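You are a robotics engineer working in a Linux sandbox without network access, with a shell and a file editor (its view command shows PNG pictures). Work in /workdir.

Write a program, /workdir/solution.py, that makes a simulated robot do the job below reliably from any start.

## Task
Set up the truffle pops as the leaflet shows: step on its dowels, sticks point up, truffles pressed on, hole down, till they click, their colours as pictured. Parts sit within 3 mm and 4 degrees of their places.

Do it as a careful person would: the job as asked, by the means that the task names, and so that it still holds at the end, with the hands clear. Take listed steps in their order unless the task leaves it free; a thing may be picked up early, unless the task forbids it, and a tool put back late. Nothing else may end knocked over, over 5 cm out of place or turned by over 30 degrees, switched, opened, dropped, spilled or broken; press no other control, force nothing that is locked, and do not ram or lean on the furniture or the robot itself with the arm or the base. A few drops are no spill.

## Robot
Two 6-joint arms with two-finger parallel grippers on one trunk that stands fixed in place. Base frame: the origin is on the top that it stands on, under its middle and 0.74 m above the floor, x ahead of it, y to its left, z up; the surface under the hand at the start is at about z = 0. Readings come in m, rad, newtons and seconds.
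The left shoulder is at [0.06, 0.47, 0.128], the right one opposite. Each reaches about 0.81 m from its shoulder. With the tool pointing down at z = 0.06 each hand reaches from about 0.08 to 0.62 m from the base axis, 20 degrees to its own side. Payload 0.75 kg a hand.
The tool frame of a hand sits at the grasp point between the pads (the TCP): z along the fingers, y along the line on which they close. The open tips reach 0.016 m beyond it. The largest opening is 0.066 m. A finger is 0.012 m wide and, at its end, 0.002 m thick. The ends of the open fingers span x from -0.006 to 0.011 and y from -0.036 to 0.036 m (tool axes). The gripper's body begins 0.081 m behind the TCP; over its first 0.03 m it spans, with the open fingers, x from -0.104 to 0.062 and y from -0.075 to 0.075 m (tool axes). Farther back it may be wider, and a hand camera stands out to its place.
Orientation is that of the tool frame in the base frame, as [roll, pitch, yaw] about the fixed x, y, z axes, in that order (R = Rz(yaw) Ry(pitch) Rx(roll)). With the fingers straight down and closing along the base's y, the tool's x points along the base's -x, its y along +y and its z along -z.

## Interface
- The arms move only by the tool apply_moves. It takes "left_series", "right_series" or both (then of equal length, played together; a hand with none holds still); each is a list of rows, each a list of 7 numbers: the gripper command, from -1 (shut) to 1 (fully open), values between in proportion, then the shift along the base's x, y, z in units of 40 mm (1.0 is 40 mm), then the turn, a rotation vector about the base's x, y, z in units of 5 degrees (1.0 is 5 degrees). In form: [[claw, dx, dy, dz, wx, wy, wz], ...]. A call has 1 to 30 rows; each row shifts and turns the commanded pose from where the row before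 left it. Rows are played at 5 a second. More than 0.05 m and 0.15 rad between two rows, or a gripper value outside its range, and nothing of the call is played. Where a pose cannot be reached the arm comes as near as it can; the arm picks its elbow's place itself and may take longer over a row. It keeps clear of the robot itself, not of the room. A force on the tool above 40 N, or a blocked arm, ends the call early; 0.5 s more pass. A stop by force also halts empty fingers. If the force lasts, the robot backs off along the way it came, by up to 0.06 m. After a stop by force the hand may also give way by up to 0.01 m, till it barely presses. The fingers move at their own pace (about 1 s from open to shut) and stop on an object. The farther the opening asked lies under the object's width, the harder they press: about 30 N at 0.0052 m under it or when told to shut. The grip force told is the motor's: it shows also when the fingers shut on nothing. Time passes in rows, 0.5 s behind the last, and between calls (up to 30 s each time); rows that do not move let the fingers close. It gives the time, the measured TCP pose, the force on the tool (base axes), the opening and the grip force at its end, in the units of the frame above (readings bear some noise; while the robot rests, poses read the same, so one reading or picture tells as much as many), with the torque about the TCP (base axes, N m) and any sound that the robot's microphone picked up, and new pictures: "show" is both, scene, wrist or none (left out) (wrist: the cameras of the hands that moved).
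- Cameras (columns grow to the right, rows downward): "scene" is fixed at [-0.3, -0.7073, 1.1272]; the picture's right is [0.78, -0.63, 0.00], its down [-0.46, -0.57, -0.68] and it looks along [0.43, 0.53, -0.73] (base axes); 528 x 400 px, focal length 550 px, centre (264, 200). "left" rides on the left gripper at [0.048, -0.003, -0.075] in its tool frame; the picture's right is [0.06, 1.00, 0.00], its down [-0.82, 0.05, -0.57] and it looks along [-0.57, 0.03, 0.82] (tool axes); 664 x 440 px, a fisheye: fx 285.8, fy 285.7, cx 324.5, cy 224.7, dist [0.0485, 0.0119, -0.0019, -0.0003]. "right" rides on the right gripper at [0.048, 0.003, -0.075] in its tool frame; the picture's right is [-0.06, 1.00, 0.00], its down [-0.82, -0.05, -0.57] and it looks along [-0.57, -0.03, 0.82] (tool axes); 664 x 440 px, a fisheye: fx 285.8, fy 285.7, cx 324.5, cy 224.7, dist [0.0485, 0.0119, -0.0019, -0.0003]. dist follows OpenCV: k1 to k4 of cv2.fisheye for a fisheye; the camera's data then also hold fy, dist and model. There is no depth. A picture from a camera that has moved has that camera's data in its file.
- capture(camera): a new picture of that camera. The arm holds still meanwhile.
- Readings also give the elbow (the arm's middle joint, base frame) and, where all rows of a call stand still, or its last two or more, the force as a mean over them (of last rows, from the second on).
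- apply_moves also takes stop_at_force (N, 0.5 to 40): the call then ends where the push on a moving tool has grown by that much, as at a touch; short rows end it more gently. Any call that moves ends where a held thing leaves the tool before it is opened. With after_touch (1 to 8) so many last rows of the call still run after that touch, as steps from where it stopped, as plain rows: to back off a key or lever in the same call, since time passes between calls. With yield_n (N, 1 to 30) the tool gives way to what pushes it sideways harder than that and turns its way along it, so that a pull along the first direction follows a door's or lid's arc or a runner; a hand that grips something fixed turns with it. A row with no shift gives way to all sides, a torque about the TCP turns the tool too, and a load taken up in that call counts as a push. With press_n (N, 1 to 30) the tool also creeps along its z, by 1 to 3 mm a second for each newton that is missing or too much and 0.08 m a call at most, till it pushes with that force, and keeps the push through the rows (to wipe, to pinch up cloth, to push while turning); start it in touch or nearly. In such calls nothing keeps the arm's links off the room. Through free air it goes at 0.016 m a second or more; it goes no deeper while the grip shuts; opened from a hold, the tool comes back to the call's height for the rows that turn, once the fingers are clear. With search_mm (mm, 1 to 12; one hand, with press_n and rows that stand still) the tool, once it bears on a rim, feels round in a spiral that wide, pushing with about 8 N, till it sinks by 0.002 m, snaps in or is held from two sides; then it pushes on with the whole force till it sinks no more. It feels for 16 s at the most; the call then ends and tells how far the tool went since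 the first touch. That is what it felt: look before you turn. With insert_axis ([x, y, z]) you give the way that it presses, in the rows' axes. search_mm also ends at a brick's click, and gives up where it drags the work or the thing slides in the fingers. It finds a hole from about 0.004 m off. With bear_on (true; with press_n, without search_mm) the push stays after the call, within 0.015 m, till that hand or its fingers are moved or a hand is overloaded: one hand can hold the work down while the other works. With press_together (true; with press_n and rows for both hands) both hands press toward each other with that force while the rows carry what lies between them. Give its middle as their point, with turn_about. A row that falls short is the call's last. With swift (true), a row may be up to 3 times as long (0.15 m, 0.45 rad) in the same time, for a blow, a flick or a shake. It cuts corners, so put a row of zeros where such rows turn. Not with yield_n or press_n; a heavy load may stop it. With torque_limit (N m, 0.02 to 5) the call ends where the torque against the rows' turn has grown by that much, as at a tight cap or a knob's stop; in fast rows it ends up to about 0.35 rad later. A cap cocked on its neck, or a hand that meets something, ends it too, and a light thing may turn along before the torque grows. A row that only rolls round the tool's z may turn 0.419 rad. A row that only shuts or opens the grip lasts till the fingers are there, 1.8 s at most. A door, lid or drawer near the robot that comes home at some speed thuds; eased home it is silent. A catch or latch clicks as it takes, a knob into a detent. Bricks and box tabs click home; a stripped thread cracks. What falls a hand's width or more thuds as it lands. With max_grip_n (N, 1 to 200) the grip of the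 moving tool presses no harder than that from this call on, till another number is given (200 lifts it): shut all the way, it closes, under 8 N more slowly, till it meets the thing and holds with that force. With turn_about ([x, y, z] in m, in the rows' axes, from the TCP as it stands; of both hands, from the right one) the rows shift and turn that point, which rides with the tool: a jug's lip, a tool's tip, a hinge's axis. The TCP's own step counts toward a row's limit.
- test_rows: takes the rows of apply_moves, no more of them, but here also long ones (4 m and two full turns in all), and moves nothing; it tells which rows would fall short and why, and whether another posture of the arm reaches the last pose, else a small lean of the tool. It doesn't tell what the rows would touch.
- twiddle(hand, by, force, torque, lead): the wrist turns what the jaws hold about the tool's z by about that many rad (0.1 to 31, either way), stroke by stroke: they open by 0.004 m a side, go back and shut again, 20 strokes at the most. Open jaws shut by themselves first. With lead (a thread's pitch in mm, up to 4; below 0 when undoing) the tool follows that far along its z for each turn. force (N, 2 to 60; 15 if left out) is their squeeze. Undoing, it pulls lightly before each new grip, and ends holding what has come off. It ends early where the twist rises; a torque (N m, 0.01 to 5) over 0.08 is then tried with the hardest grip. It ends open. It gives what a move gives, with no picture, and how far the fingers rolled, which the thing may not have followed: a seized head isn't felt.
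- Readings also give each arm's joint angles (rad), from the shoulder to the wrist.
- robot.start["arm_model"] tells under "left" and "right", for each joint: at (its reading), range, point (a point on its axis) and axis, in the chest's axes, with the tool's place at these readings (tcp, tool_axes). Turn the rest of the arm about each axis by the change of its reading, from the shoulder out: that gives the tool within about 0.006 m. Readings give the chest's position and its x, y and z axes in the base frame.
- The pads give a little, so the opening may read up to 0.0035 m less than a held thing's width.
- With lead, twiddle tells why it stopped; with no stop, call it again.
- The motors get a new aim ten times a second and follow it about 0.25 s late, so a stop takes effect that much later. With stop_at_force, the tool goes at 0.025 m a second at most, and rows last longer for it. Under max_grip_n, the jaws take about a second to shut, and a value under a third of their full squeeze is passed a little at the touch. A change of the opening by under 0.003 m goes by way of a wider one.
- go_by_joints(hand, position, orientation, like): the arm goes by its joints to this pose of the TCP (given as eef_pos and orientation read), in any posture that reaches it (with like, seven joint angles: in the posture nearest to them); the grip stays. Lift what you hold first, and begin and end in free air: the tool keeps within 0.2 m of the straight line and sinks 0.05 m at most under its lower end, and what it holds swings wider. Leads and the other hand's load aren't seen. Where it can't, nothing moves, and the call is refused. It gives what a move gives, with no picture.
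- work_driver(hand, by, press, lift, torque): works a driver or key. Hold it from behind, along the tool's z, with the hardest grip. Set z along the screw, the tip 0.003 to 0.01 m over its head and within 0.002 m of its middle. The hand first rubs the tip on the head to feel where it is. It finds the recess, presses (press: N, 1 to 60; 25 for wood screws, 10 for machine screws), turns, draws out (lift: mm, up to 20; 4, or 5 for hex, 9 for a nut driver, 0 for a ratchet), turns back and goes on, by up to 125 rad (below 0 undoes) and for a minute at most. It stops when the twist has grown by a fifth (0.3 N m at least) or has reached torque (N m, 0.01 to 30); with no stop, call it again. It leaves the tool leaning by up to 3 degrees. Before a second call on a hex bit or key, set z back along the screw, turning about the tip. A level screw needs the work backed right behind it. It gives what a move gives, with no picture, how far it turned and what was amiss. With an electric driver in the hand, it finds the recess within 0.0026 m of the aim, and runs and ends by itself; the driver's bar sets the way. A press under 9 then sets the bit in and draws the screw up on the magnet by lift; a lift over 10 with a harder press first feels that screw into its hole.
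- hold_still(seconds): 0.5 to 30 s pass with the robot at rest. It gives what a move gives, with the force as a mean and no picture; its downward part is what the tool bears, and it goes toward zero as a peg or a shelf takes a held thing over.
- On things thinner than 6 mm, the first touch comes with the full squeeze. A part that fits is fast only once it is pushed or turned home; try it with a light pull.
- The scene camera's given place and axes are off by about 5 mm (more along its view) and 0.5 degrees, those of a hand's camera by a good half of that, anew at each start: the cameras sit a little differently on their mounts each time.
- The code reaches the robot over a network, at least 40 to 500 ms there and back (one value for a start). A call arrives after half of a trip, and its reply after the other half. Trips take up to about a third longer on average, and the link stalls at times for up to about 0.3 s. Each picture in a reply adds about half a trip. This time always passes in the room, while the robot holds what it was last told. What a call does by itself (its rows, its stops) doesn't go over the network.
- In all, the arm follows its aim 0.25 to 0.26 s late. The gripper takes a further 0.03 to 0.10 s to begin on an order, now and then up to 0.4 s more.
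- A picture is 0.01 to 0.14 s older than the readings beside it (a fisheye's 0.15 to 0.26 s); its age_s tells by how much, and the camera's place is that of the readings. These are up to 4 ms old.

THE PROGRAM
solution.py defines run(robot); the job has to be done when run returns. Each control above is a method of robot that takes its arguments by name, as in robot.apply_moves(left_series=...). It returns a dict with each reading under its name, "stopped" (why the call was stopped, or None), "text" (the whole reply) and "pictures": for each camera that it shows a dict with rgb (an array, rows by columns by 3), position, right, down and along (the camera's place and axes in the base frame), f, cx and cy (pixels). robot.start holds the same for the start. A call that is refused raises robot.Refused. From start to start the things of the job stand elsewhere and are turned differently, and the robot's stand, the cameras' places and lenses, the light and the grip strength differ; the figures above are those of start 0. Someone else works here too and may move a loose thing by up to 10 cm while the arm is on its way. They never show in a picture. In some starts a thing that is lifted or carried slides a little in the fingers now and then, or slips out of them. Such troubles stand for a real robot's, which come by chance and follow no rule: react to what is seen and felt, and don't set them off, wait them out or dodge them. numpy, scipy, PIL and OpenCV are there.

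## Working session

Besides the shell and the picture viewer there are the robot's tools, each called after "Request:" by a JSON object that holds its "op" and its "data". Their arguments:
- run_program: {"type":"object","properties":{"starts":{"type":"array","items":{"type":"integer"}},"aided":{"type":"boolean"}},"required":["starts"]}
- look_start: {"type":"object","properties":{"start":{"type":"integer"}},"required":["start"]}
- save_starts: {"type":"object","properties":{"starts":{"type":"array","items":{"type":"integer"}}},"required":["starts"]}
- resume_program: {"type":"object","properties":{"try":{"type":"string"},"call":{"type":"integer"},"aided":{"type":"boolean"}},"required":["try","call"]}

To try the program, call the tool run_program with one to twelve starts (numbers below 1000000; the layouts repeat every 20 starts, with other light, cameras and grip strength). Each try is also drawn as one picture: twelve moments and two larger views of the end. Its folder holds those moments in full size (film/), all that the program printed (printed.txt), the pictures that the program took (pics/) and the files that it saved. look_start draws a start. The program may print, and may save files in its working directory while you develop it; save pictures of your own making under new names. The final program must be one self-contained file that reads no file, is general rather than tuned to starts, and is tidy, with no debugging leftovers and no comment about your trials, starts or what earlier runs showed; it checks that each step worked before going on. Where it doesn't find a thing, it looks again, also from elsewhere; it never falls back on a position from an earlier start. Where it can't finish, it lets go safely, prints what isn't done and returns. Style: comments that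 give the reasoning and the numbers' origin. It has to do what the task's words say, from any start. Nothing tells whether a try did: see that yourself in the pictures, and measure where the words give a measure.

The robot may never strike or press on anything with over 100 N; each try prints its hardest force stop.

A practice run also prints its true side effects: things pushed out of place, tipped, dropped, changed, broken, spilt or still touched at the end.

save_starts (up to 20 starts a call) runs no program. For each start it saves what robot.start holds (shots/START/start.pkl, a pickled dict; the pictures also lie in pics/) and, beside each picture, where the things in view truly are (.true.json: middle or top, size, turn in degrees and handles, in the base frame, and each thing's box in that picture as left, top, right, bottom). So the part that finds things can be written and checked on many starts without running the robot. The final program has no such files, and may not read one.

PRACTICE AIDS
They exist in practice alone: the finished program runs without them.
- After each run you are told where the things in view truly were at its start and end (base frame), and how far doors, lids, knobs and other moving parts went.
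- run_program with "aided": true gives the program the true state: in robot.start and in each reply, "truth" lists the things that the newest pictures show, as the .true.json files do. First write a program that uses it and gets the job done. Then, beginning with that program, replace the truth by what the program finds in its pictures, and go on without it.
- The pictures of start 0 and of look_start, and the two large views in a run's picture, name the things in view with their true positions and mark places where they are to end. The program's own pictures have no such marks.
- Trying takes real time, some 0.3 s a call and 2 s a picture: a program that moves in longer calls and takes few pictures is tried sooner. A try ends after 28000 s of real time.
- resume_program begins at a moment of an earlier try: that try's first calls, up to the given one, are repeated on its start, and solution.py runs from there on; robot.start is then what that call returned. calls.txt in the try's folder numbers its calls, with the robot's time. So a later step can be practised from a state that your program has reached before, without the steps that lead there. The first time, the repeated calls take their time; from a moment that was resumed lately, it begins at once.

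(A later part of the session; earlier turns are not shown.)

```bash
cd /workdir && cat src/90_job.py
```

```text
# ---------------------------------------------------------------------------
# The job, in the leaflet's order
# ---------------------------------------------------------------------------

# So many steps may pass without a part being fitted. A truffle that lies hole up takes ten: it
# is turned in three goes, passed to the other hand and pressed on.
PATIENCE = 24
MEETING = np.array([0.32, 0.05, 0.26])  # where the left hand shows things to the right: above the pops
PINCH = UP * 0.0135  # where a lying stick crosses the fingers, whose tips rest beside it


def best_of(plans, failure):
    """The plan with the highest merit, without that first item."""
    best = max(plans, key=lambda plan: plan[0], default=NO_WAY)
    if best[0] == -np.inf:
        raise Setback(failure)
    say('   merit', mm(best[0]))  #DEV
    return best[1:]


class Job(Handling):
    def __init__(self, robot):
        super().__init__(robot)
        self.surveyed = self.checked = False
        self.upset = self.stray = False  # after a setback; after a truffle has fallen

    @staticmethod
    def due(done):
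        """The places that come next: the step's row is finished before the lower one."""
        missing = [place for place in range(len(PLACES)) if place not in done]
        return [place for place in missing if place // 4 == missing[0] // 4]

    # -- the step -------------------------------------------------------------

    def turn_for_step(self, arm, hold):
        return self.best_turn(arm, self.blocks["stand"] @ STEP_SEAT, hold, Load.OPENING["step"],
                              self.obstacles(but=["step"]), (0, np.pi))

    def plan_step(self):
        """A grip near the middle, and deep if there is room beside the step.

        At the least depth a fingertip is thin enough for any gap between step and stand.
        """
        plans = []
        for higher, ignored in ((0, []), (0.007, []), (0.015, ["stand"])):
            obstacles = self.obstacles(but=["step", *ignored])
            for arm, lean, aside in itertools.product(self.arms, (10, 0, 20, 30, 40, -15), np.linspace(-0.036, 0.036, 7)):
                hold = Load.hold("step", lean) @ pose([aside, 0, -higher])
                merit, spin = self.best_turn(arm, self.blocks["step"], hold, Load.OPENING["step"], obstacles, (0, np.pi))
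                merit += self.turn_for_step(arm, hold)[0] - 0.3 * abs(aside) - 120 * higher ** 2
                plans.append((merit, arm, spin, hold))
        return best_of(plans, "no hand can bring the step to the stand")

    def fit_step(self):
        arm = self.carrier("step")
        if arm is None:
            arm, spin, hold = self.plan_step()

            def follow():
                self.watch(arm, "step")
                self.belief.touched("step", 0.5)
                return self.blocks["step"]

            self.pick(arm, "step", self.blocks["step"], spin @ inv(hold), follow)
            del self.blocks["step"]
            self.lift(arm, 0.01)
        spin, = best_of([self.turn_for_step(arm, arm.load.frame)], "the dowels are out of reach")

        def seat():
            return self.blocks["stand"] @ STEP_SEAT @ spin

        self.hover(arm, seat, 0.07)
        arm.go(raised(seat(), DOWEL_HEIGHT + 0.02) @ inv(arm.load.frame), pace=0.012)
        self.push_home(arm, seat, DOWEL_HEIGHT, 0.003)
        self.let_go(arm)
        self.step_on = True
        self.belief.touched("stand", 2)
        self.watch(arm, "stand")

    # -- the sticks -----------------------------------------------------------

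    def turn_for_stick(self, arm, hole, hold):
        return self.best_turn(arm, self.socket(*hole), hold, Load.OPENING["stick"],
                              self.obstacles(but=[hole]), toll=self.poor_view(arm, hole[0]))

    def plan_stick(self):
        """Which hand takes which stick, and for which place; those far from the holder first.

        Where no hand reaches both the holder and a place, a stick is moved on to it from
        another hole of its row. A straight arm or a steep lean, which aim less well, come last.
        """
        holder = self.blocks["holder"][:3, 3]
        feeder = min(self.arms, key=lambda arm: norm(holder - arm.chain.shoulder))

        def far(place):
            return norm(self.pop(place)[:3, 3] - feeder.chain.shoulder)

        places = sorted(self.due(self.filled["stand"]), key=far, reverse=True)
        slots = [("holder", slot) for slot in sorted(self.filled["holder"])]
        rounds = ((5, 15, 25, 35), 0.003), ((-8, 5, 15, 25, 35, 43, 50), -np.inf)
        for (leans, least), place, moving_on in itertools.product(rounds, places, (False, True)):
            sources = slots
            if moving_on:
                sources = [("stand", p) for p in self.filled["stand"] if p // 4 == place // 4 and far(p) < far(place)]
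            plans = []
            for arm, lean in itertools.product(self.arms, leans):
                hold = Load.hold("stick", lean)
                planting = self.turn_for_stick(arm, ("stand", place), hold)[0]
                for source in sources[:2] + sources[2:][-2:] if planting > least else ():
                    merit, spin = self.turn_for_stick(arm, source, hold)
                    if merit > least - 0.008:  # taking needs less precision
                        plans.append((merit + planting, arm, source, spin @ inv(hold), place))
            if plans:
                return best_of(plans, "")
        raise Setback("no stick can be brought to the stand")

    def take_stick(self):
        arm, (name, index), way, place = self.plan_stick()
        say('STICK', arm.hand, name, index, '->', place, 'lean', round(angle(way[:3, 2], -UP) / DEG))  #DEV

        def follow():
            self.watch(arm, name)
            say('     socket', tr('stick', carry(self.socket(name, index), UP * .05)))  #DEV
            return self.socket(name, index)

        try:
            self.pick(arm, "stick", self.socket(name, index), way, follow)
        finally:
            if arm.opening < Load.WIDTH["stick"][1]:  # it is taken, or it wasn't there
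                self.filled[name].discard(index)
        # The fingers have drawn it into the plane between them; its point shows how it leans there.
        foot, along = arm.load.frame[:3, 3] * [1, 0, 1], arm.load.frame[:3, 2] * [1, 0, 1]
        guess = inv(arm.mount) @ pose(foot, axes_along(unit(along)))
        ranges = (0.05, 20), (0.012, 3), (0, 0)
        arm.load.frame = arm.mount @ Stick(arm.view, guess, DEPTH[name] / 2, ranges, DEPTH[name], shaded=True).pose
        say('   leans', (turn_of((inv(arm.mount @ guess) @ arm.load.frame)[:3, :3]) / DEG).round(1), tl(arm))  #DEV
        self.lift(arm, DEPTH[name] + 0.004)
        self.belief.touched(name)
        return arm, [place]

    def take_fallen(self):
        """Pinch a fallen stick crosswise with the very fingertips, and swing it into line."""
        def rolled(tool):  # one fingertip would stay too high
            return np.inf if abs(tool[2, 1]) > 0.45 else 0.08 * tool[2, 1] ** 2

        frame, self.fallen, plans = self.fallen, None, []
        for arm in self.arms:
            planting, goal = max((self.turn_for_stick(arm, ("stand", place), Load.hold("stick", lean))[0], lean)
                                 for place in self.due(self.filled["stand"]) for lean in (15, 25, 35))
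            for lean, height in itertools.product((90, 79, 101, -90, -79, -101), (0.078, 0.07)):
                hold = pose(PINCH) @ inv(pose(UP * height, tool_axes(0, lean * DEG)))
                merit, spin = self.best_turn(arm, frame, hold, Load.OPENING["stick"], self.obstacles(),
                                             np.arange(0, 360, 12) * DEG, rolled)
                plans.append((merit + planting + 0.1 * height + 0.002 * np.sign(lean), arm, spin, hold, goal))
        arm, spin, hold, goal = best_of(plans, "no hand can take the fallen stick")
        tool = frame @ spin @ inv(hold)
        say('FALLEN', arm.hand, mm(tool[:3, 3]), tool[2, :3], hold[:3, 2], goal)  #DEV
        self.park(self.other(arm))
        arm.set_grip(Load.OPENING["stick"])
        self.travel(arm, raised(tool, 0.04))
        for trust in (0.85, 0.5):
            arm.come_down(raised(tool, 0.008), trust)
        arm.sink(0.012)  # its height is known to 3 mm, so the tips go on till they rest beside it
        say('   down', mm(arm.tool[:3, 3] - tool[:3, 3]), arm.force)  #DEV
        arm.set_grip(Load.SQUEEZE["stick"], look=True)
        say('   pinched', arm.opening, arm.force)  #DEV
        if not Load("stick", hold).fills(arm.opening):
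            raise Setback(f"the {arm.hand} hand missed the fallen stick")
        arm.load = Load("stick", hold)
        self.lift(arm, 0.02)
        self.swing_stick(arm, goal * DEG)

    def swing_stick(self, arm, goal):
        """The other hand's shut fingers push the foot round till the stick leans by `goal`."""
        other, side, load = self.other(arm), arm.side, arm.load
        lean = np.arctan2(-load.frame[0, 2], -load.frame[2, 2])
        self.park(other)
        other.set_grip(0.002)
        self.travel(arm, pose(MEETING * [1, side, 1], turn(-X * side * 45 * DEG) @ tool_axes(0, 0)), look=True)
        say('   shown', tl(arm))  #DEV
        # They bear on it 58 mm from the pinch, 10 mm from their tips, where they are 14 mm thick.
        axes, bearing = tool_axes(side * 90 * DEG, 55 * DEG), np.array([np.sign(lean) * 0.0095, 0, 0.058])
        arc = [pose(carry(arm.tool, PINCH + turn(Y * by) @ bearing), axes) @ pose(-UP * 0.006)
               for by in np.linspace(lean + np.sign(lean) * 12 * DEG, goal, 12)]
        back = pose(-UP * 0.06)
        self.travel(other, arc[0] @ back @ back, look=True)
        other.go(arc[0] @ back, arc[0], pace=0.012, look=True)
        for a in arc[1:-1:3]: other.go(a, pace=0.004, look=True); say('   arc', arm.opening, tl(arm))  #DEV
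        other.go(arc[-1], pace=0.004, look=True)
        other.go(arc[-3], arc[-3] @ back @ back, pace=0.012, look=True)
        load.frame = pose(PINCH, turn(Y * (goal - lean))) @ pose(-PINCH) @ load.frame
        arm.look()
        say('   swung', tl(arm))  #DEV
        self.check_load(arm)
        say('   swung', tl(arm))  #DEV

    def plant_stick(self):
        if self.fallen is not None:
            self.take_fallen()
        arm, places = self.carrier("stick"), self.due(self.filled["stand"])
        if arm is None:
            arm, places = self.take_stick()
        spin, place = best_of([(*self.turn_for_stick(arm, ("stand", place), arm.load.frame), place) for place in places],
                              "the stick can't be brought to a hole")

        def seat():
            return self.socket("stand", place) @ spin

        self.hover(arm, seat, DEPTH["stand"] + 0.05)
        arm.go(raised(seat(), DEPTH["stand"] + 0.015) @ inv(arm.load.frame), pace=0.012)
        # Seen from its end, a stick's height errs by up to 6 mm; it drops the rest of the way itself.
        self.push_home(arm, seat, DEPTH["stand"], 0.008)
        self.filled["stand"].add(place)
        self.let_go(arm)
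        self.belief.touched("stand")
        self.watch(arm, "stand")
        self.point_of(arm, place)

    def point_of(self, arm, place):
        """How far the point of a stick, which leans in its loose hole, is off its place."""
        socket = inv(arm.view.frame) @ self.socket("stand", place)
        stick = Stick(arm.view, socket, DEPTH["stand"] / 2, ((0.07, 20), (0.07, 20), (0, 0)), DEPTH["stand"])
        offset = carry(inv(socket) @ stick.pose, UP * STICK_LENGTH) - UP * STICK_LENGTH
        say('   point', place, mm(offset), round(stick.sides, 2), round(stick.point, 2), tr('stick', carry(arm.view.frame @ stick.pose, UP * .05))); note('point', arm.view, T=stick.pose, T0=socket)  #DEV
        if stick.sides < 0.12:
            if np.any(angle(arm.view.holes(), carry(socket, UP * DEPTH["stand"])) < DEG):  # the hole is empty
                self.filled["stand"].discard(place)
            raise Setback(f"no stick is seen upright at place {place + 1}")
        return offset

    # -- the truffles ---------------------------------------------------------

    def turn_for_pop(self, arm, place, hold):
        """The hand may lean so far only as its camera still sees the point from the side."""
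        hole = -hold[:3, 2]
        if angle(hole, UP) > 34 * DEG or hole[0] < -0.1:
            return NO_WAY
        return self.best_turn(arm, self.pop(place), hold, Load.OPENING["truffle"],
                              self.obstacles(but=[("stand", place)]), toll=self.poor_view(arm, "stand"))

    def handiness(self, arm, place):
        """The merit that this arm has at a place with a well-gripped truffle."""
        return max(self.turn_for_pop(arm, place, Load.hold("truffle", lean))[0] for lean in (12, 28))

    @staticmethod
    def downward(hole, share=1.0):
        """The tool direction nearest to a held truffle's hole that can face the board."""
        lean = share * np.clip(np.arctan2(hole[0], hole[2]), -36 * DEG, 46 * DEG)
        return unit(np.array([np.sin(lean), share * np.clip(hole[1], -0.2, 0.2), np.cos(lean)]))

    def plan_truffle(self, truffle, place, rims):
        """The grip that brings a truffle on its stick at once, or else rights it furthest."""
        def on_rims(tool):  # fingers that shut across the rim would drag the tray along
            along, across = np.abs(np.array([tool[:3, 1], np.cross(tool[:3, 1], UP)]) @ rims.T)
            return 0.005 * np.sqrt(np.sum((0.013 < along) & (along < 0.033) & (across < 0.012)))

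        obstacles, groups = self.obstacles(but=[truffle]), [ALL_ROUND]
        if 30 * DEG < angle(truffle.hole, -UP) < 160 * DEG:  # then each turn leads to another hold
            groups = heading(truffle.hole) + ALL_ROUND[:, None]
        plans = []
        for arm, lean, turns in itertools.product(self.arms, (-36, -25, -10, 5, 12, 20, 28, 38, 46), groups):
            hold = Load.hold("truffle", lean)
            merit, spin = self.best_turn(arm, pose(truffle.middle), hold, Load.OPENING["truffle"], obstacles, turns, on_rims)
            if spin is not None:
                way = spin @ inv(hold)
                hole = way[:3, :3].T @ truffle.hole
                onward = self.turn_for_pop(arm, place, pose(hold[:3, 3], axes_along(-hole)))[0]
                plans.append((merit + max(onward, -0.02 - 0.03 * angle(hole, self.downward(hole))), arm, way))
        return best_of(plans, f"no hand can take the {truffle.flavour} truffle")

    def find_truffle(self, place):
        """A loose truffle of the place's flavour, looked for all over the bench if none is known."""
        def fitting():
            return [truffle for truffle in self.truffles if truffle.flavour == self.flavours[place]]

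        if not fitting() and not self.search(fitting):
            raise Setback(f"no {self.flavours[place]} truffle is to be seen")
        return min(fitting(), key=lambda truffle: (truffle.misses, -truffle.middle[1]))

    def forget(self, truffle):
        self.truffles = [other for other in self.truffles if other is not truffle]

    def take_truffle(self, place):
        truffle = self.find_truffle(place)
        truffle.misses += 1
        arm = self.free_arm(truffle.middle)
        self.peer(arm, truffle.middle, 0.18)
        self.note_truffles(arm.view)

        def follow():
            ball = Ball(arm.view, carry(inv(arm.view.frame), truffle.middle), 25)
            if ball.cover < 0.3 or ball.flavour != truffle.flavour:
                self.forget(truffle)
                raise Setback(f"the {truffle.flavour} truffle isn't where it was")
            truffle.middle, hole = carry(arm.view.frame, ball.middle), ball.hole(arm.view)
            if hole is not None:
                truffle.hole = arm.view.frame[:3, :3] @ hole
            say('     ball', mm(truffle.middle), round(norm(ball.middle), 3), round(ball.cover, 2), 'dark', round(ball.darkness, 2), 'tilt', round(angle(truffle.hole, -UP) / DEG), tr('truffle', truffle.middle))  #DEV
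            return pose(truffle.middle)

        follow()
        note('rims', arm.view, middle=truffle.middle, rims=find_rims(arm.view, truffle.middle))  #DEV
        arm, way = self.plan_truffle(truffle, place, find_rims(arm.view, truffle.middle))
        say('TRUFFLE', arm.hand, truffle.flavour, '->', place, 'lean', round(np.arctan2(-way[2, 0], -way[2, 2]) / DEG))  #DEV
        self.pick(arm, "truffle", pose(truffle.middle), way, follow)
        self.forget(truffle)
        arm.load.frame[:3, :3] = axes_along(arm.tool[:3, :3].T @ -truffle.hole)
        arm.load.flavour = truffle.flavour
        lay = arm.tool @ arm.load.frame
        self.lift(arm, 0.01)
        if arm.load.frame[2, 3] > 0.010:  # it has slid to the fingertips: better grip it anew
            self.set_down(arm, lay)

    def find_hole(self, arm):
        """Show the held truffle to the other hand's camera: its underside, then its flanks.

        The hands meet midway between the shoulders, above the finished pops. If the hole
        doesn't show, a finger covers it. Gives whether it was seen.
        """
        other, side, load = self.other(arm), arm.side, arm.load
        meeting, axes = MEETING * [1, side, 1], tool_axes(side * 90 * DEG, 55 * DEG)
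        outlook = pose(meeting + [0, -0.165 * side, -0.035] - axes @ other.mount[:3, 3], axes)
        self.park(other)
        other.set_grip(WIDEST)
        for lean, spin in ((70, 0), (25, 0), (25, 180)):
            shown = pose(meeting, tool_axes(-side * 85 * DEG, lean * DEG)) @ spun(spin * DEG)
            if lean == 70:
                self.travel(arm, shown)
                self.travel(other, outlook, look=True)
            else:
                arm.go(*arm.chain.swing(arm.tool, shown)[1:])
                other.look()
            arm.look()
            self.check_load(arm)
            for eye in (other, arm):
                ball = Ball(eye.view, (inv(eye.camera) @ arm.tool @ load.frame)[:3, 3], 30)
                hole = ball.hole(eye.view) if ball.cover > 0.4 else None
                say('   hole', eye.hand, spin, round(ball.cover, 2), getattr(ball, 'darkness', None), tl(arm)); note('hole', eye.view, middle=(arm.tool @ load.frame)[:3, 3])  #DEV
                if hole is not None:
                    hole = (inv(arm.tool) @ eye.camera)[:3, :3] @ hole
                    say('   hole off', (turn_of(turn_between(-load.frame[:3, 2], hole)) / DEG).round(1), 'tilt', round(angle(arm.tool[:3, :3] @ hole, -UP) / DEG))  #DEV
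                    hole = spoil(hole)  #DEV
                    load.frame[:3, :3] = axes_along(-hole)
                    load.skin = Skin(arm.view, inv(arm.mount) @ load.frame)
                    return True
        load.frame[:3, :3] = axes_along(Y * np.copysign(1, load.frame[1, 2]))
        return False

    def plan_rest(self, arm, place):
        """A flat free spot for a held truffle, handy for the arm that is to take it from there."""
        hole, obstacles = -arm.load.frame[:3, 2], self.obstacles()
        taker = arm
        if place is not None and angle(hole, self.downward(hole)) < 20 * DEG:
            taker = max(self.arms, key=lambda arm: self.handiness(arm, place))
        spots = SPOTS[self.flat] + UP * 0.015
        room = KDTree(obstacles[:, :2]).query(spots[:, :2])[0]
        awkward = np.abs(norm(spots - taker.chain.shoulder, axis=1) - 0.4) + 0.3 * np.abs(spots[:, 1])
        order = [i for i in np.argsort(awkward - 3 * np.minimum(room, 0.09)) if room[i] > 0.045]
        for share, spot in itertools.product((1.0, 0.7, 0.3), spots[order]):
            hold = pose(arm.load.frame[:3, 3], axes_along(-self.downward(hole, share)))
            merit, spin = self.best_turn(arm, pose(spot), hold, Load.OPENING["truffle"], obstacles)
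            if merit > 0:
                return pose(spot) @ spin @ inv(hold) @ arm.load.frame
        raise Setback("there is no room to lay the truffle down")

    def lay_down(self, arm, place=None):
        """Lay a held truffle down with its hole as low as can be, to be gripped anew."""
        rest, load = self.plan_rest(arm, place), arm.load
        say('LAY', mm(rest[:3, 3]), 'tilt', round(angle(rest[:3, 2], UP) / DEG))  #DEV
        self.park(self.other(arm))
        self.travel(arm, raised(rest, 0.05) @ inv(load.frame), look=True)
        self.check_load(arm)
        self.set_down(arm, rest)

    def set_down(self, arm, rest):
        """Lower a truffle till it sinks no more, be it on tray, board or counter, and let go."""
        load = arm.load
        arm.go(raised(rest, 0.018) @ inv(load.frame), pace=0.012)
        arm.sink(0.008, look=False)
        for _ in range(10):
            before = arm.reading[2, 3]
            arm.sink(0.004, look=False)
            if before - arm.reading[2, 3] < 0.0015 and (arm.tool @ load.frame)[2, 3] < rest[2, 3] + 0.008:
                break
        lying = arm.tool @ load.frame
        say('   laid', mm(lying[:3, 3]), arm.force, tl(arm))  #DEV
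        hole = -UP if angle(lying[:3, 2], UP) < 22 * DEG else -lying[:3, 2]  # it tips onto the hole's rim
        self.truffles.append(Truffle(lying[:3, 3], load.flavour, hole))
        self.truffles[-1].misses = -1  # it is the one to go on with
        self.let_go(arm)
        say('   lies', tr('truffle', lying[:3, 3]))  #DEV

    def press(self, arm, place, spin):
        """Set the held truffle on the point of a stick and press it till it clicks."""
        def seat(offset=(0, 0, 0)):
            return self.pop(place) @ pose(offset) @ spin

        load, facing = arm.load, arm.load.frame[:3, 2]
        self.hover(arm, seat, 0.06)
        point, clicks = self.point_of(arm, place), arm.clicks
        if load.skin is None or angle(facing, load.frame[:3, 2]) > 4 * DEG:
            return  # it has turned on the way, so the hand needs a new plan
        arm.go(raised(seat(point), 0.03) @ inv(load.frame), pace=0.012)
        height = self.thread(arm, lambda: seat(point), TRUFFLE_RADIUS)
        # It clicks under a light push once it is square on the stick. If it isn't, the fingers
        # let it find its own way there and then take hold again.
        for newtons in (1.5, 3, 4, 7):
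            if angle((arm.tool @ load.frame)[:3, 2], UP) > 10 * DEG or newtons > 2:
                self.loosen(arm)
                height = self.height_over(arm, seat, 0)
            if arm.clicks == clicks:
                arm.sink(max(height, 0), newtons)
                height = self.height_over(arm, seat, 0)
            if arm.clicks > clicks:
                break
            if height < -0.004 or newtons == 7:  # beside the stick, or stuck on it
                raise Setback("the truffle doesn't click")
        self.topped.add(place)
        self.let_go(arm)
        self.belief.touched("stand")
        self.watch(arm, "stand")
        say('   POP', place, tr('truffle', self.pop(place)[:3, 3]))  #DEV

    @staticmethod
    def loosen(arm):
        """Open the fingers for a moment round a truffle that is on its stick."""
        arm.ease()
        arm.set_grip(arm.opening + 0.008)
        say('   LOOSE')  #DEV
        arm.set_grip(Load.SQUEEZE["truffle"], look=True)
        arm.load.frame[:3, :3], arm.load.skin = axes_along(arm.tool[2, :3]), None

    def top_stick(self):
        place = max(self.due(self.topped), key=lambda place: self.pop(place)[1, 3])
        arm = self.carrier("truffle")
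        if arm is None:
            self.take_truffle(place)
            return
        merit, spin = self.turn_for_pop(arm, place, arm.load.frame) if arm.load.skin or self.find_hole(arm) else NO_WAY
        awkward = merit < 0 and merit <= self.handiness(self.other(arm), place) - 0.008
        if awkward or arm.load.flavour != self.flavours[place]:
            self.lay_down(arm, place)
        else:
            self.press(arm, place, spin)

    # -- from start to end ------------------------------------------------------

    def inspect(self):
        """Look at every pop once more; a place that has no truffle after all is done again."""
        def stands(view, place):
            ball = Ball(view, carry(inv(view.frame), self.pop(place)[:3, 3]), 20)
            # The holes' play lets a pop lean by 4 mm, and its size tells its height to about 5.
            near = norm(carry(view.frame, ball.middle) - self.pop(place)[:3, 3]) < 0.014
            say('     stands', place, round(ball.cover, 2), ball.flavour, mm(carry(view.frame, ball.middle) - self.pop(place)[:3, 3]))  #DEV
            return ball.cover > 0.3 and ball.flavour == self.flavours[place] and near

        unseen = set(self.topped)
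        for swing, place in itertools.product((0, 50), (5, 2, 0, 7, 1, 6, 3, 4)):
            if place in unseen:
                arm = self.free_arm(self.pop(place)[:3, 3])
                self.peer(arm, self.pop(place)[:3, 3], 0.16, swing=swing)
                self.watch(arm, "stand")
                unseen = {other for other in unseen if not stands(arm.view, other)}
        self.topped -= unseen
        self.checked = not unseen

    def draw_back(self, arm):
        """Raise a hand clear of the work, from wherever a setback has left it."""
        arm.ease()
        if arm.load and not arm.load.fills(arm.opening):
            print(f"The {arm.load.kind} has slipped out of the {arm.hand} hand.")
            self.stray |= arm.load.kind == "truffle"
            arm.load = None
        if arm.load is None and arm.asked in Load.SQUEEZE.values():
            arm.set_grip(arm.opening + 0.014)
        if arm.tool[2, 3] < 0.19:
            arm.go(raised(arm.tool, 0.03), pace=0.005, free=False)
            arm.go(self.lifted(arm, arm.tool, 0.21), pace=0.02)

    def recover(self):
        """After a setback: get the hands clear and look afresh at what is still needed."""
        for arm in self.arms:
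            self.draw_back(arm)
        if self.surveyed:
            self.locate("stand")
            if not self.step_on and not self.carrier("step"):
                self.locate("step")
            elif self.filled["holder"]:
                self.locate("holder")
        if sum(map(len, self.filled.values())) < len(PLACES) and not self.carrier("stick"):
            self.locate_stick()
        if self.stray:
            self.search(lambda: len(self.truffles) + len(self.topped) >= len(PLACES))
        self.upset = self.stray = False

    def advance(self):
        if self.upset:
            self.recover()
        elif not self.surveyed:
            self.survey()
            self.surveyed = True
            say('SURVEY', self.flavours, self.panel, len(self.truffles), self.flat.sum(), tr('stand', self.blocks['stand'][:3, 3]))  #DEV
        elif not self.step_on:
            self.fit_step()
        elif self.due(self.filled["stand"]) and self.carrier("truffle"):
            self.lay_down(self.carrier("truffle"))
        elif self.due(self.filled["stand"]):
            self.plant_stick()
        elif self.due(self.topped):
            self.top_stick()
        else:
            self.inspect()

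    def undone(self):
        """What is still to do, in words."""
        words = [] if self.step_on else ["the step isn't on its dowels"]
        for part, done in (("stick", self.filled["stand"]), ("truffle", self.topped)):
            words += [f"place {place + 1} has no {part}" for place in range(len(PLACES)) if place not in done]
        return words + ([] if self.checked else ["the pops aren't checked"])

    def put_away(self, arm):
        """Lay down what can't be fitted: a stick goes back into the holder."""
        if arm.load.kind == "truffle":
            self.lay_down(arm)
            return
        if arm.load.kind == "stick":
            rests = [self.socket("holder", slot) for slot in set(range(len(SLOTS))) - self.filled["holder"]]
        else:
            room = KDTree(self.obstacles()[:, :2]).query(SPOTS[:, :2])[0] * self.flat
            rests = [pose(SPOTS[i] + UP * SIZE["step"][2]) for i in np.argsort(-room)[:3]]
        spin, rest = best_of([(*self.best_turn(arm, rest, arm.load.frame, arm.opening, self.obstacles()), rest)
                              for rest in rests], f"there is nowhere to put the {arm.load.kind}")
        tool = rest @ spin @ inv(arm.load.frame)
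        self.travel(arm, raised(tool, 0.04), look=True)
        if arm.load.kind == "stick":
            self.watch(arm, "holder")
        arm.come_down(raised(tool, 0.03), trust=0.8)
        arm.come_down(raised(tool, 0.03), trust=0.5)
        arm.sink(0.03)
        self.let_go(arm)

    def finish(self):
        """Leave both hands empty, open and clear of the work."""
        for arm in sorted(self.arms, key=lambda arm: arm.tool[2, 3]):
            self.draw_back(arm)
        for arm in self.arms:
            if arm.load:
                self.put_away(arm)
            self.park(arm)


def run(robot):
    robot = begin(robot)  #DEV
    job = Job(robot)
    job = resumed(job)  #DEV
    least, idle = len(job.undone()), 0
    while job.undone() and idle < PATIENCE:
        if ckpt(job): break  #DEV
        try:
            job.advance()
        except Setback as setback:
            print(f"Setback: {setback}.")
            say('SETBACK', setback)  #DEV
            job.upset = True
        least, idle = (len(job.undone()), 0) if len(job.undone()) < least else (least, idle + 1)
    for _ in range(3):
        try:
            job.finish()
            break
        except Setback as setback:
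            print(f"Setback: {setback}.")
    print("Not done: " + "; ".join(job.undone()) + "." if job.undone() else "The truffle pops are set up.")
    say('END', job.checked, job.filled, job.topped, 'cpu', time.process_time())  #DEV
```

```bash
cd /workdir && cat src/80_handling.py src/60_room.py src/50_arm.py
```

```text
# ---------------------------------------------------------------------------
# Taking things up and fitting them, by eye
# ---------------------------------------------------------------------------


class Handling(Bench):
    def watch(self, arm, name):
        """Follow a block in the arm's newest picture; it may have been nudged meanwhile."""
        if not self.sight(arm, name):
            self.belief.touched(name, 3)
            if not self.sight(arm, name):
                raise Setback(f"the {name} isn't where it was")

    def check_load(self, arm, buried=0.0):
        """Measure in the newest picture how the load sits in the fingers: it may have slid."""
        load = arm.load
        if not load.fills(arm.opening):
            raise Setback(f"the {arm.hand} hand has no proper hold of the {load.kind}")
        frame = inv(arm.mount) @ load.frame
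        if load.kind == "step":
            frame = Fit(arm.view, step_shape, frame, np.diag(np.square([0.004, 0.0005, 0.004, 0.01, 0.05, 0.01])), 25).pose
        elif load.kind == "stick":
            swing = (0, 0) if buried else (0.25, 30)
            for ranges in ((swing, (0, 0), (0.02, 20)), ((0.012, 3), (0.012, 3), (0.0015, 3))):
                pivot = carry(inv(arm.mount @ frame), UP * Load.GRIP["stick"][1])[2]
                frame = Stick(arm.view, frame, pivot, ranges, buried, shaded=True).pose
        else:
            frame = self.held_truffle(arm.view, load, frame)
        d = nudge_of(inv(load.frame) @ arm.mount @ frame)  #DEV
        if norm(d[:3]) > .0012 or norm(d[3:]) > .02: say('   load moved', mm(d[:3]), (d[3:] / DEG).round(1)); note('load', arm.view, kind=load.kind, T=frame, T0=inv(arm.mount) @ load.frame)  #DEV
        load.frame = arm.mount @ frame

    @staticmethod
    def held_truffle(view, load, frame):
        """Its pose anew. Flecks at rest outweigh its outline, which wood behind it may blur."""
        axes = load.skin and load.skin.axes_in(Skin(view, frame))
        if axes is not None and norm(turn_of(axes @ frame[:3, :3].T)) < 2.5 * DEG:
            return frame
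        ball = max((Ball(view, frame[:3, 3], reach) for reach in (3, 12, 45)), key=lambda ball: ball.support)
        if ball.cover < 0.3:
            raise Setback("the truffle isn't to be seen in the fingers")
        axes = load.skin and load.skin.axes_in(Skin(view, pose(ball.middle)))
        if load.skin: say('      skin', round(load.skin.match, 2))  #DEV
        if axes is None and angle(ball.middle, frame[:3, 3]) > DEG:
            load.skin = None
        return pose(ball.middle, frame[:3, :3] if axes is None else axes)

    def pick(self, arm, kind, frame, way, follow):
        """Grip a thing that has the pose `frame`, with the tool at `frame @ way`.

        `follow()` gives the thing's pose anew from the newest picture.
        """
        self.park(self.other(arm))
        arm.set_grip(Load.OPENING[kind])
        self.travel(arm, raised(frame @ way, 0.06), look=True)
        frame = follow()
        arm.go(raised(frame @ way, 0.04), raised(frame @ way, 0.01), pace=0.012, look=True)
        frame = follow()
        for _ in range(3):
            arm.go(frame @ way, pace=0.006, look=True, free=False)
            frame = follow()
            miss = inv(arm.tool) @ frame @ way
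            if np.all(np.abs(miss[:3, 3]) < [0.002, 0.0015, 0.0025]):
                break
        arm.set_grip(Load.SQUEEZE[kind], look=True)
        say('   grip', kind, 'tries', _ + 1, 'miss', mm(miss[:3, 3]), 'opening', arm.opening)  #DEV
        if not Load(kind, frame).fills(arm.opening):
            raise Setback(f"the {arm.hand} hand missed the {kind}")
        frame = follow()
        arm.load = Load(kind, inv(arm.tool) @ frame)

    def lift(self, arm, slowly):
        """Raise the load, slowly over the way that it is still in its hole."""
        start = arm.tool
        arm.go(raised(start, slowly), pace=0.005, free=False)
        arm.go(self.lifted(arm, start, start[2, 3] + 0.06), pace=0.015, look=True)
        if arm.load.kind != "stick":  # which doesn't show against the wooden holder
            self.check_load(arm)

    def hover(self, arm, seat, height):
        """Bring the load over the pose `seat()` on the stand, and see that all is as it was."""
        self.park(self.other(arm))
        target = raised(seat(), height) @ inv(arm.load.frame)
        self.travel(arm, self.lifted(arm, target, 0), look=True)
        self.belief.touched("stand", 0.5)
        self.watch(arm, "stand")
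        self.check_load(arm)

    def height_over(self, arm, seat, buried):
        """After a move in touch with the stand: how far the load still is above its seat."""
        self.belief.touched("stand")
        self.watch(arm, "stand")
        self.check_load(arm, buried)
        d = nudge_of(inv(seat()) @ arm.tool @ arm.load.frame); say('   over', mm(d[:3]), (d[3:] / DEG).round(1), arm.force, tl(arm))  #DEV
        return (inv(seat()) @ arm.tool @ arm.load.frame)[2, 3]

    def thread(self, arm, seat, entry):
        """Lower the load till hole and peg have engaged; they meet `entry` above `seat()`.

        One camera judges least well how far ahead a thing is, so further goes vary that. Gives
        the way that is left to the seat.
        """
        facing, skin = arm.load.frame[:3, 2], arm.load.skin
        for ahead in (0, 0, 0.0015, -0.0015, 0.003, -0.003):
            shift = pose(level(heading(-arm.tool[:3, 0])) * ahead + UP * 0.006)
            for trust, tolerance in zip((0.85, 0.6, 0.5, 0.5, 0.5, 0.5), np.geomspace(0.0005, 0.0015, 6)):
                turned = angle(facing, arm.load.frame[:3, 2]) > 8 * DEG  # the hand's room was checked for less
                if turned or arm.load.skin is not skin:
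                    raise Setback(f"the {arm.load.kind} has turned in the fingers")
                arm.come_down(shift @ seat() @ pose(UP * entry) @ inv(arm.load.frame), trust)
                self.watch(arm, "stand")
                self.check_load(arm)
                miss = (arm.tool @ arm.load.frame)[:3, 3] - carry(shift @ seat(), UP * entry)
                say('     settle', mm(miss))  #DEV
                if norm(miss[:2]) < tolerance:
                    break
            note('thread', arm.view, kind=arm.load.kind, T=arm.tool @ arm.load.frame, seat=seat())  #DEV
            arm.sink(0.014 + max(miss[2], -0.01))
            height = self.height_over(arm, seat, entry)
            if entry - 0.004 < height < entry - 0.0015:  # it is in the chamfer
                arm.sink(0, newtons=2)
                height = self.height_over(arm, seat, entry)
            if height < entry - 0.004:
                return height
            say('   MISSED', arm.load.kind, ahead)  #DEV
            arm.go(raised(arm.tool, 0.01), pace=0.004, look=True, free=False)
            self.belief.touched("stand")
            self.check_load(arm)
        raise Setback(f"the {arm.load.kind} doesn't engage")

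    def push_home(self, arm, seat, entry, tolerance):
        """Thread the load and lower it to its seat, with 4 N at most: a stick slides at 5."""
        height = self.thread(arm, seat, entry)
        for newtons in (1, 2.5, 4):
            arm.sink(max(height, 0), newtons)
            height = self.height_over(arm, seat, entry)
            if height < tolerance:
                return
            arm.go(raised(seat(), height) @ inv(arm.load.frame), pace=0.003, free=False)  # it may be cocked
        raise Setback(f"the {arm.load.kind} doesn't go right down")

    def let_go(self, arm):
        """Open without jerking the load, rise clear of it and take a picture."""
        kind, arm.load = arm.load.kind, None
        arm.ease()
        arm.set_grip(Load.OPENING[kind])
        start = arm.tool
        arm.go(raised(start, 0.035), self.lifted(arm, start, start[2, 3] + 0.06), pace=0.012, look=True)

# ---------------------------------------------------------------------------
# Keeping clear of things
# ---------------------------------------------------------------------------


def hand_boxes(opening):
    """The hand as boxes (lowest and highest corner) in the tool's frame.

    Measured in side views from the other hand: wedge-shaped fingers with the 8 mm that they close
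    by, their carriages, the rail, the small camera, the large housing opposite it, and the wrist.
    """
    depth = np.array([16, 8, 0, -10, -20, -30, -40, -57]) / 1000
    width = np.array([7.5, 10.5, 14, 18, 22, 26, 31]) / 1000
    thickness = np.array([5, 8.5, 13, 17.5, 21.5, 25, 28]) / 1000
    boxes = []
    for side in (-1, 1):
        for near, far, x, y in [*zip(depth, depth[1:], width, thickness), (-0.057, -0.081, 0.022, 0.030)]:
            across = sorted([side * max(opening / 2 - 0.008, 0), side * (opening / 2 + y)])
            boxes.append([[-x, across[0], far], [x, across[1], near]])
    boxes += [[[-0.038, -0.077, -0.115], [0.028, 0.077, -0.081]],
              [[0.028, -0.012, -0.096], [0.064, 0.012, -0.070]],
              [[-0.115, -0.026, -0.160], [-0.038, 0.026, -0.103]],
              [[-0.040, -0.040, -0.230], [0.040, 0.040, -0.115]]]
    return np.array(boxes)


def beads(points, radius):
    """Obstacles are balls: rows of x, y, z and radius."""
    points = np.reshape(points, (-1, 3))
    return np.c_[points, np.full(len(points), radius)]


def block_beads(frame, size):
    steps = [np.linspace(-s / 2, s / 2, int(s / 0.011) + 2) for s in size[:2]]
    return beads(carry(frame, [[x, y, 0] for x in steps[0] for y in steps[1]]), 0.001)


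def stick_beads(foot):
    return beads(carry(foot, np.outer(np.linspace(0.002, STICK_LENGTH - 0.002, 13), UP)), STICK_RADIUS)


def lowest(tool, boxes):
    """The height of the lowest corner of boxes that ride on the tool."""
    return tool[2, 3] + (boxes * tool[2, :3]).min(axis=1).sum(axis=1).min()


def clearance(tool, boxes, obstacles):
    """The least gap between boxes that ride on the tool and the obstacles, up to 3 cm."""
    local = carry(inv(tool), obstacles[:, :3])
    near = np.all((local > boxes[:, 0].min(axis=0) - 0.045) & (local < boxes[:, 1].max(axis=0) + 0.045), axis=1)
    outside = np.maximum(boxes[:, 0] - local[near, None], local[near, None] - boxes[:, 1])
    gaps = norm(np.maximum(outside, 0), axis=2) + np.minimum(outside.max(axis=2), 0) - obstacles[near, 3:]
    return gaps.min(initial=0.03)


class Load:
    """What a hand holds: a step, stick or truffle, and its pose in the tool's frame.

    A truffle's frame lies in its middle, with the hole along -z.
    """

    # The height in its frame at which it is gripped, and how far out on the fingers that lies.
    GRIP = {"step": (-0.008, 0.0), "stick": (0.078, 0.005), "truffle": (0.0, 0.0035)}
    OPENING = {"step": 0.053, "stick": 0.019, "truffle": 0.045}  # 4 to 7 mm to spare on each side
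    SQUEEZE = {"step": 0.034, "stick": 0.0, "truffle": 0.023}  # full force, but too little to flick it away
    WIDTH = {"step": (0.038, 0.047), "stick": (0.0015, 0.007), "truffle": (0.026, 0.035)}  # as it reads

    def __init__(self, kind, frame, flavour=None):
        self.kind, self.frame, self.flavour = kind, frame, flavour
        self.skin = None  # a truffle's, for as long as it is sure where the hole faces

    @classmethod
    def hold(cls, kind, lean):
        """The pose in the tool's frame of an upright thing that is taken `lean` degrees aslant."""
        height, depth = cls.GRIP[kind]
        return pose(UP * depth) @ inv(pose(UP * height, tool_axes(0, lean * DEG)))

    def fills(self, opening):
        return self.WIDTH[self.kind][0] < opening < self.WIDTH[self.kind][1]

    def boxes(self):
        points, half = {"step": (grid((0.1, 4), (0.008, 1), (0, 0)) - UP * 0.015, 0.015),
                        "stick": (grid((0, 0), (0, 0), (0.047, 5)) + UP * 0.05, 0.004),
                        "truffle": (np.zeros((1, 3)), 0.014)}[self.kind]
        return carry(self.frame, points)[:, None] + [[-half], [half]]

# ---------------------------------------------------------------------------
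# What is known: the arms' errors and the blocks' poses, in one Kalman filter
# ---------------------------------------------------------------------------

HANDS = ("left", "right")


class Belief:
    """Each picture of a block corrects both the block's pose and the arm that took it.

    The hands lie up to 6 degrees from their readings. That is put down to an offset of each
    joint, sag under gravity, an offset of the tool, play in the gears and the reading's noise.
    """

    OFFSET, SAG, TOOL, PLAY, NOISE = (slice(6 * i, 6 * i + 6) for i in range(5))
    ARM_SPREAD = np.r_[np.array([1, 1, 1, 2.5, 1.5, 2.5]) * DEG,
                       [1e-6, 0.015, 0.015, 0.015, 0.02, 1e-6],
                       [0.001] * 3, [0.4 * DEG] * 3,
                       np.array([0.1, 0.08, 0.1, 0.4, 0.4, 0.25]) * DEG,
                       [0.0003] * 3, [0.08 * DEG] * 3]
    PAD_X = 0.0029  # the middle of the pads, which is the tool's origin here, from the given TCP

    def __init__(self, chains):
        self.chains = chains
        self.part = {hand: slice(30 * i, 30 * i + 30) for i, hand in enumerate(HANDS)}
        self.part.update({name: slice(60 + 6 * i, 66 + 6 * i) for i, name in enumerate(SIZE)})
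        self.spread = np.diag(np.r_[self.ARM_SPREAD, self.ARM_SPREAD, np.ones(18)] ** 2)
        self.errors = {hand: np.zeros(30) for hand in HANDS}
        for errors in self.errors.values():
            errors[self.TOOL][0] = self.PAD_X
        self.blocks = {}

    def _joint_errors(self, hand, joints):
        errors, lever = self.errors[hand], self.chains[hand].forward(joints)[1][2]
        return errors[self.OFFSET] + errors[self.PLAY] - errors[self.SAG] * lever

    def tool(self, hand, joints):
        """Where the tool truly is at these joint readings."""
        flange = self.chains[hand].forward(joints + self._joint_errors(hand, joints))[0]
        return flange @ nudge(self.errors[hand][self.TOOL] + self.errors[hand][self.NOISE])

    def joints(self, hand, tool):
        """The motors' angles at which the tool truly has this pose."""
        joints = self.chains[hand].joints(tool @ inv(nudge(self.errors[hand][self.TOOL])))
        return joints - self._joint_errors(hand, joints)

    def moved(self, hand, way):
        """The play is new after some 10 cm of travel, the noise at every reading."""
        keep = np.ones(len(self.spread))
        mine = keep[self.part[hand]]
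        mine[self.PLAY], mine[self.NOISE] = np.exp(-(way + 0.002) / 0.1), 0
        self.errors[hand] *= mine
        self.spread *= np.outer(keep, keep)
        self.spread[self.part[hand], self.part[hand]] += np.diag((1 - mine ** 2) * self.ARM_SPREAD ** 2)

    def place(self, name, frame):
        """Begin anew with a block that was found roughly; it lies about level."""
        part = self.part[name]
        self.blocks[name] = frame
        self.spread[part, :] = self.spread[:, part] = 0
        self.spread[part, part] = np.diag(np.square([0.012, 0.012, 0.001, 0.8 * DEG, 0.8 * DEG, 5 * DEG]))

    def touched(self, name, times=1.0):
        """The block may have slid a little, or rocked on the board's edge."""
        part = self.part[name]
        self.spread[part, part] += np.diag(np.square(times * np.r_[0.001, 0.001, 0.0002, 0.6 * DEG, 0.3 * DEG, 0.5 * DEG]))

    def fit(self, arm, view, name, shape):
        """Fit a block to the arm's newest picture; nothing is learnt from it yet."""
        block, tool = self.blocks[name], arm.tool
        jacobian = self.chains[arm.hand].forward(arm.joints)[1]
        own_axes = np.kron(np.eye(2), tool[:3, :3])
        lever = np.eye(6)
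        lever[:3, 3:] = np.cross(block[:3, 3] - tool[:3, 3], np.eye(3))
        effect = np.zeros((6, len(self.spread)))
        effect[:, self.part[name]] = np.eye(6)
        effect[:, self.part[arm.hand]] = -np.kron(np.eye(2), block[:3, :3].T) @ lever @ np.hstack(
            [jacobian, -jacobian * jacobian[2], own_axes, jacobian, own_axes])
        spread = effect @ self.spread @ effect.T
        guess = inv(view.frame) @ block
        doubt = np.sqrt(np.diag(spread)[:3].max() + 0.01 * np.diag(spread)[3:].max())
        fit = Fit(view, shape, guess, spread, min(45, 6 + 3 * doubt * view.focal[0] / norm(guess[:3, 3])))
        fit.gain, fit.learnt = self.spread @ effect.T @ inv(spread), spread - fit.spread
        return fit

    def learn(self, fit):
        change = fit.gain @ fit.change
        self.spread -= fit.gain @ fit.learnt @ fit.gain.T
        self.spread = (self.spread + self.spread.T) / 2
        for hand in HANDS:
            self.errors[hand] += change[self.part[hand]]
        for name in self.blocks:
            self.blocks[name] = self.blocks[name] @ nudge(change[self.part[name]])


# ---------------------------------------------------------------------------
# Moving an arm
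# ---------------------------------------------------------------------------

WIDEST = 0.066


class Setback(Exception):
    """A step didn't work out; the job lets go safely, looks again and tries anew."""


def between(start, end, share, hand_length=0.2):
    """A pose on the way from one to another. The wrist goes straight, so it stays in reach."""
    axes = turn(share * turn_of(end[:3, :3] @ start[:3, :3].T)) @ start[:3, :3]
    wrists = [frame[:3, 3] - hand_length * frame[:3, 2] for frame in (start, end)]
    return pose(wrists[0] + share * (wrists[1] - wrists[0]) + hand_length * axes[:, 2], axes)


def path_through(frames, pace):
    """Poses at most `pace` and 0.11 rad apart, from behind the first frame to the last."""
    path = []
    for start, end in zip(frames, frames[1:]):
        change = nudge_of(inv(start) @ end)
        count = int(np.ceil(max(norm(change[:3]) / pace, norm(change[3:]) / 0.11, 1e-9)))
        path += [between(start, end, (i + 1) / count) for i in range(count)]
    return path


class Arm:
    """One arm with its gripper and camera. All its poses are true ones, not readings."""

    # A joint stays put till its command is this far ahead (friction over stiffness), in rad.
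    SLACK = np.array([5.0, 8.5, 7.5, 2.0, 2.0, 1.5]) / 1000
    STIFFNESS = 160  # N m / rad
    PLAY = np.array([4.0, 0, 0, 10, 8, 4]) / 1000  # a motor turns this far before its link follows

    def __init__(self, robot, hand, belief):
        self.robot, self.hand, self.belief = robot, hand, belief
        self.chain, self.side = belief.chains[hand], 1 if hand == "left" else -1
        self.asked, self.view = WIDEST, View(robot.start["pictures"][hand])
        self.cast = self.view.cast
        self._take(robot.start)
        self.command, self.load, self.clicks = self.reading, None, 0
        # The given mount is some millimetres off; find_mount mends that.
        self.mount = pose(-X * belief.PAD_X) @ inv(self.reading) @ self.view.frame

    def _take(self, reply):
        def read(name):
            return np.array(reply[f"{self.hand}_{name}"], float)
        self.reading = pose(read("eef_pos"), Rotation.from_euler("xyz", read("orientation")).as_matrix())
        self.joints = self.chain.joints(self.reading)
        self.opening = float(read("opening"))
        self.force = read("contact_force")  #DEV

    @property
    def tool(self):
        return self.belief.tool(self.hand, self.joints)

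    @property
    def grip(self):
        return float(np.clip(2 * self.asked / WIDEST - 1, -1, 1))

    @property
    def camera(self):
        return self.tool @ self.mount

    def look(self):
        """A picture, with fresh readings since a resting arm still creeps a little."""
        self._play([[self.grip] + [0.0] * 6], look=True)
        return self.view

    def find_mount(self, view):
        """Fit the camera's place on the hand to the open fingers' outline."""
        doubt = np.diag(np.square([0.004] * 3 + [0.3 * DEG] * 3))
        fit = Fit(view, fingers_shape(self.opening), inv(self.mount), doubt, 35)
        found = fit.support[[1, 2, 4, 5]].min() > 60
        if found:
            self.mount = inv(fit.pose)
        return found

    def _play(self, rows, look=False):
        """Play rows in calls of 30. A stop of any kind is a setback."""
        for first in range(0, len(rows), 30):
            show = "wrist" if look and first + 30 >= len(rows) else "none"
            try:
                reply = self.robot.apply_moves(**{f"{self.hand}_series": rows[first:first + 30]}, show=show)
            except self.robot.Refused as refusal:
                self.command = self.reading
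                raise Setback(f"a move was refused ({refusal})") from refusal
            before = self.reading
            self._take(reply)
            way = nudge_of(inv(before) @ self.reading)
            self.belief.moved(self.hand, norm(way[:3]) + 0.2 * norm(way[3:]))
            sounds = " ".join(line for line in reply["text"].splitlines() if line.startswith("heard"))
            self.clicks += "snap" in sounds or "click" in sounds
            if reply["stopped"] or "out of reach" in reply["text"]:
                self.command = self.reading  # the robot has put its command about there
                raise Setback(reply["stopped"] or f"the {self.hand} arm fell short")
        if look:
            self.view = View(reply["pictures"][self.hand], self.cast)
            self.view.frame = self.camera

    def _send(self, joint_path, look=False):
        """Command a series of joint angles."""
        frames = [self.command] + [self.chain.forward(joints)[0] for joints in joint_path]
        frames = frames[:1] + path_through(frames, 0.045)
        self.command = frames[-1]
        self._play([[self.grip, *((b[:3, 3] - a[:3, 3]) / 0.04).tolist(),
                     *(turn_of(b[:3, :3] @ a[:3, :3].T) / (5 * DEG)).tolist()]
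                    for a, b in zip(frames, frames[1:])], look)

    def go(self, *waypoints, pace=0.035, look=False, free=True):
        """Move through poses and come to rest at the last, `pace` m a row.

        Each joint's command leads by its slack; the last row takes the lead away, or the arm
        would creep on. Where a move through `free` air ends tells where the robot's command
        lies, which no reading gives.
        """
        path = path_through([self.tool, *waypoints], pace)
        joints = np.array([self.belief.joints(self.hand, frame) for frame in [self.tool] + path])
        led = joints[1:] + self.SLACK * np.clip(np.diff(joints, axis=0) * len(path) / 0.002, -1, 1)
        self._send([*led, led[-1], joints[-1]], look)
        if free:
            far_off = norm(self.reading[:3, 3] - self.command[:3, 3]) > 0.004
            self.command = between(self.command, self.reading, 0.8 if far_off else 0.4)

    def come_down(self, target, trust):
        """Reach a pose from a little above it, each joint always from the same side, and look.

        Friction and play then err alike every time, so the next go can make up for this one's
        miss; since moves also scatter by 0.5 mm, it makes up for the share `trust` of it.
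        """
        joints = np.array([self.belief.joints(self.hand, raised(target, h)) for h in (0.009, 0.006, 0.003, 0)])
        side = np.where(joints[-1] - joints[0] > -0.001, 1, -1)
        back, lead = joints[0] - side * (self.PLAY + 2 * self.SLACK), side * self.SLACK
        self._send([back, back, joints[0], *(joints[1:] + lead)], look=True)
        self.command = self.chain.forward(joints[-1] + lead + trust * (self.joints - joints[-1]))[0]

    def sink(self, depth, newtons=0.0, look=True):
        """Go on straight down, and then press. The joints keep their lead, so the hand doesn't stray.

        To press, each joint's command goes ahead by its share of the load. A command that
        merely lay lower would also drag the hand toward the shoulder.
        """
        path = [self.chain.joints(raised(self.command, -d)) for d in np.linspace(0, depth, int(depth / 0.003) + 2)]
        bend = self.chain.forward(self.joints)[1][2] / self.STIFFNESS
        self._send(path[1:] + [path[-1] - bend * n for n in np.linspace(0, newtons, int(newtons) + 2)[1:]], look)

    def ease(self):
        """Take the load off without moving."""
        self._send([self.joints])

    def set_grip(self, opening, look=False):
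        self.asked = opening
        if look or abs(opening - self.opening) > 0.001:
            self._play([[self.grip] + [0.0] * 6] * 2, look)
```

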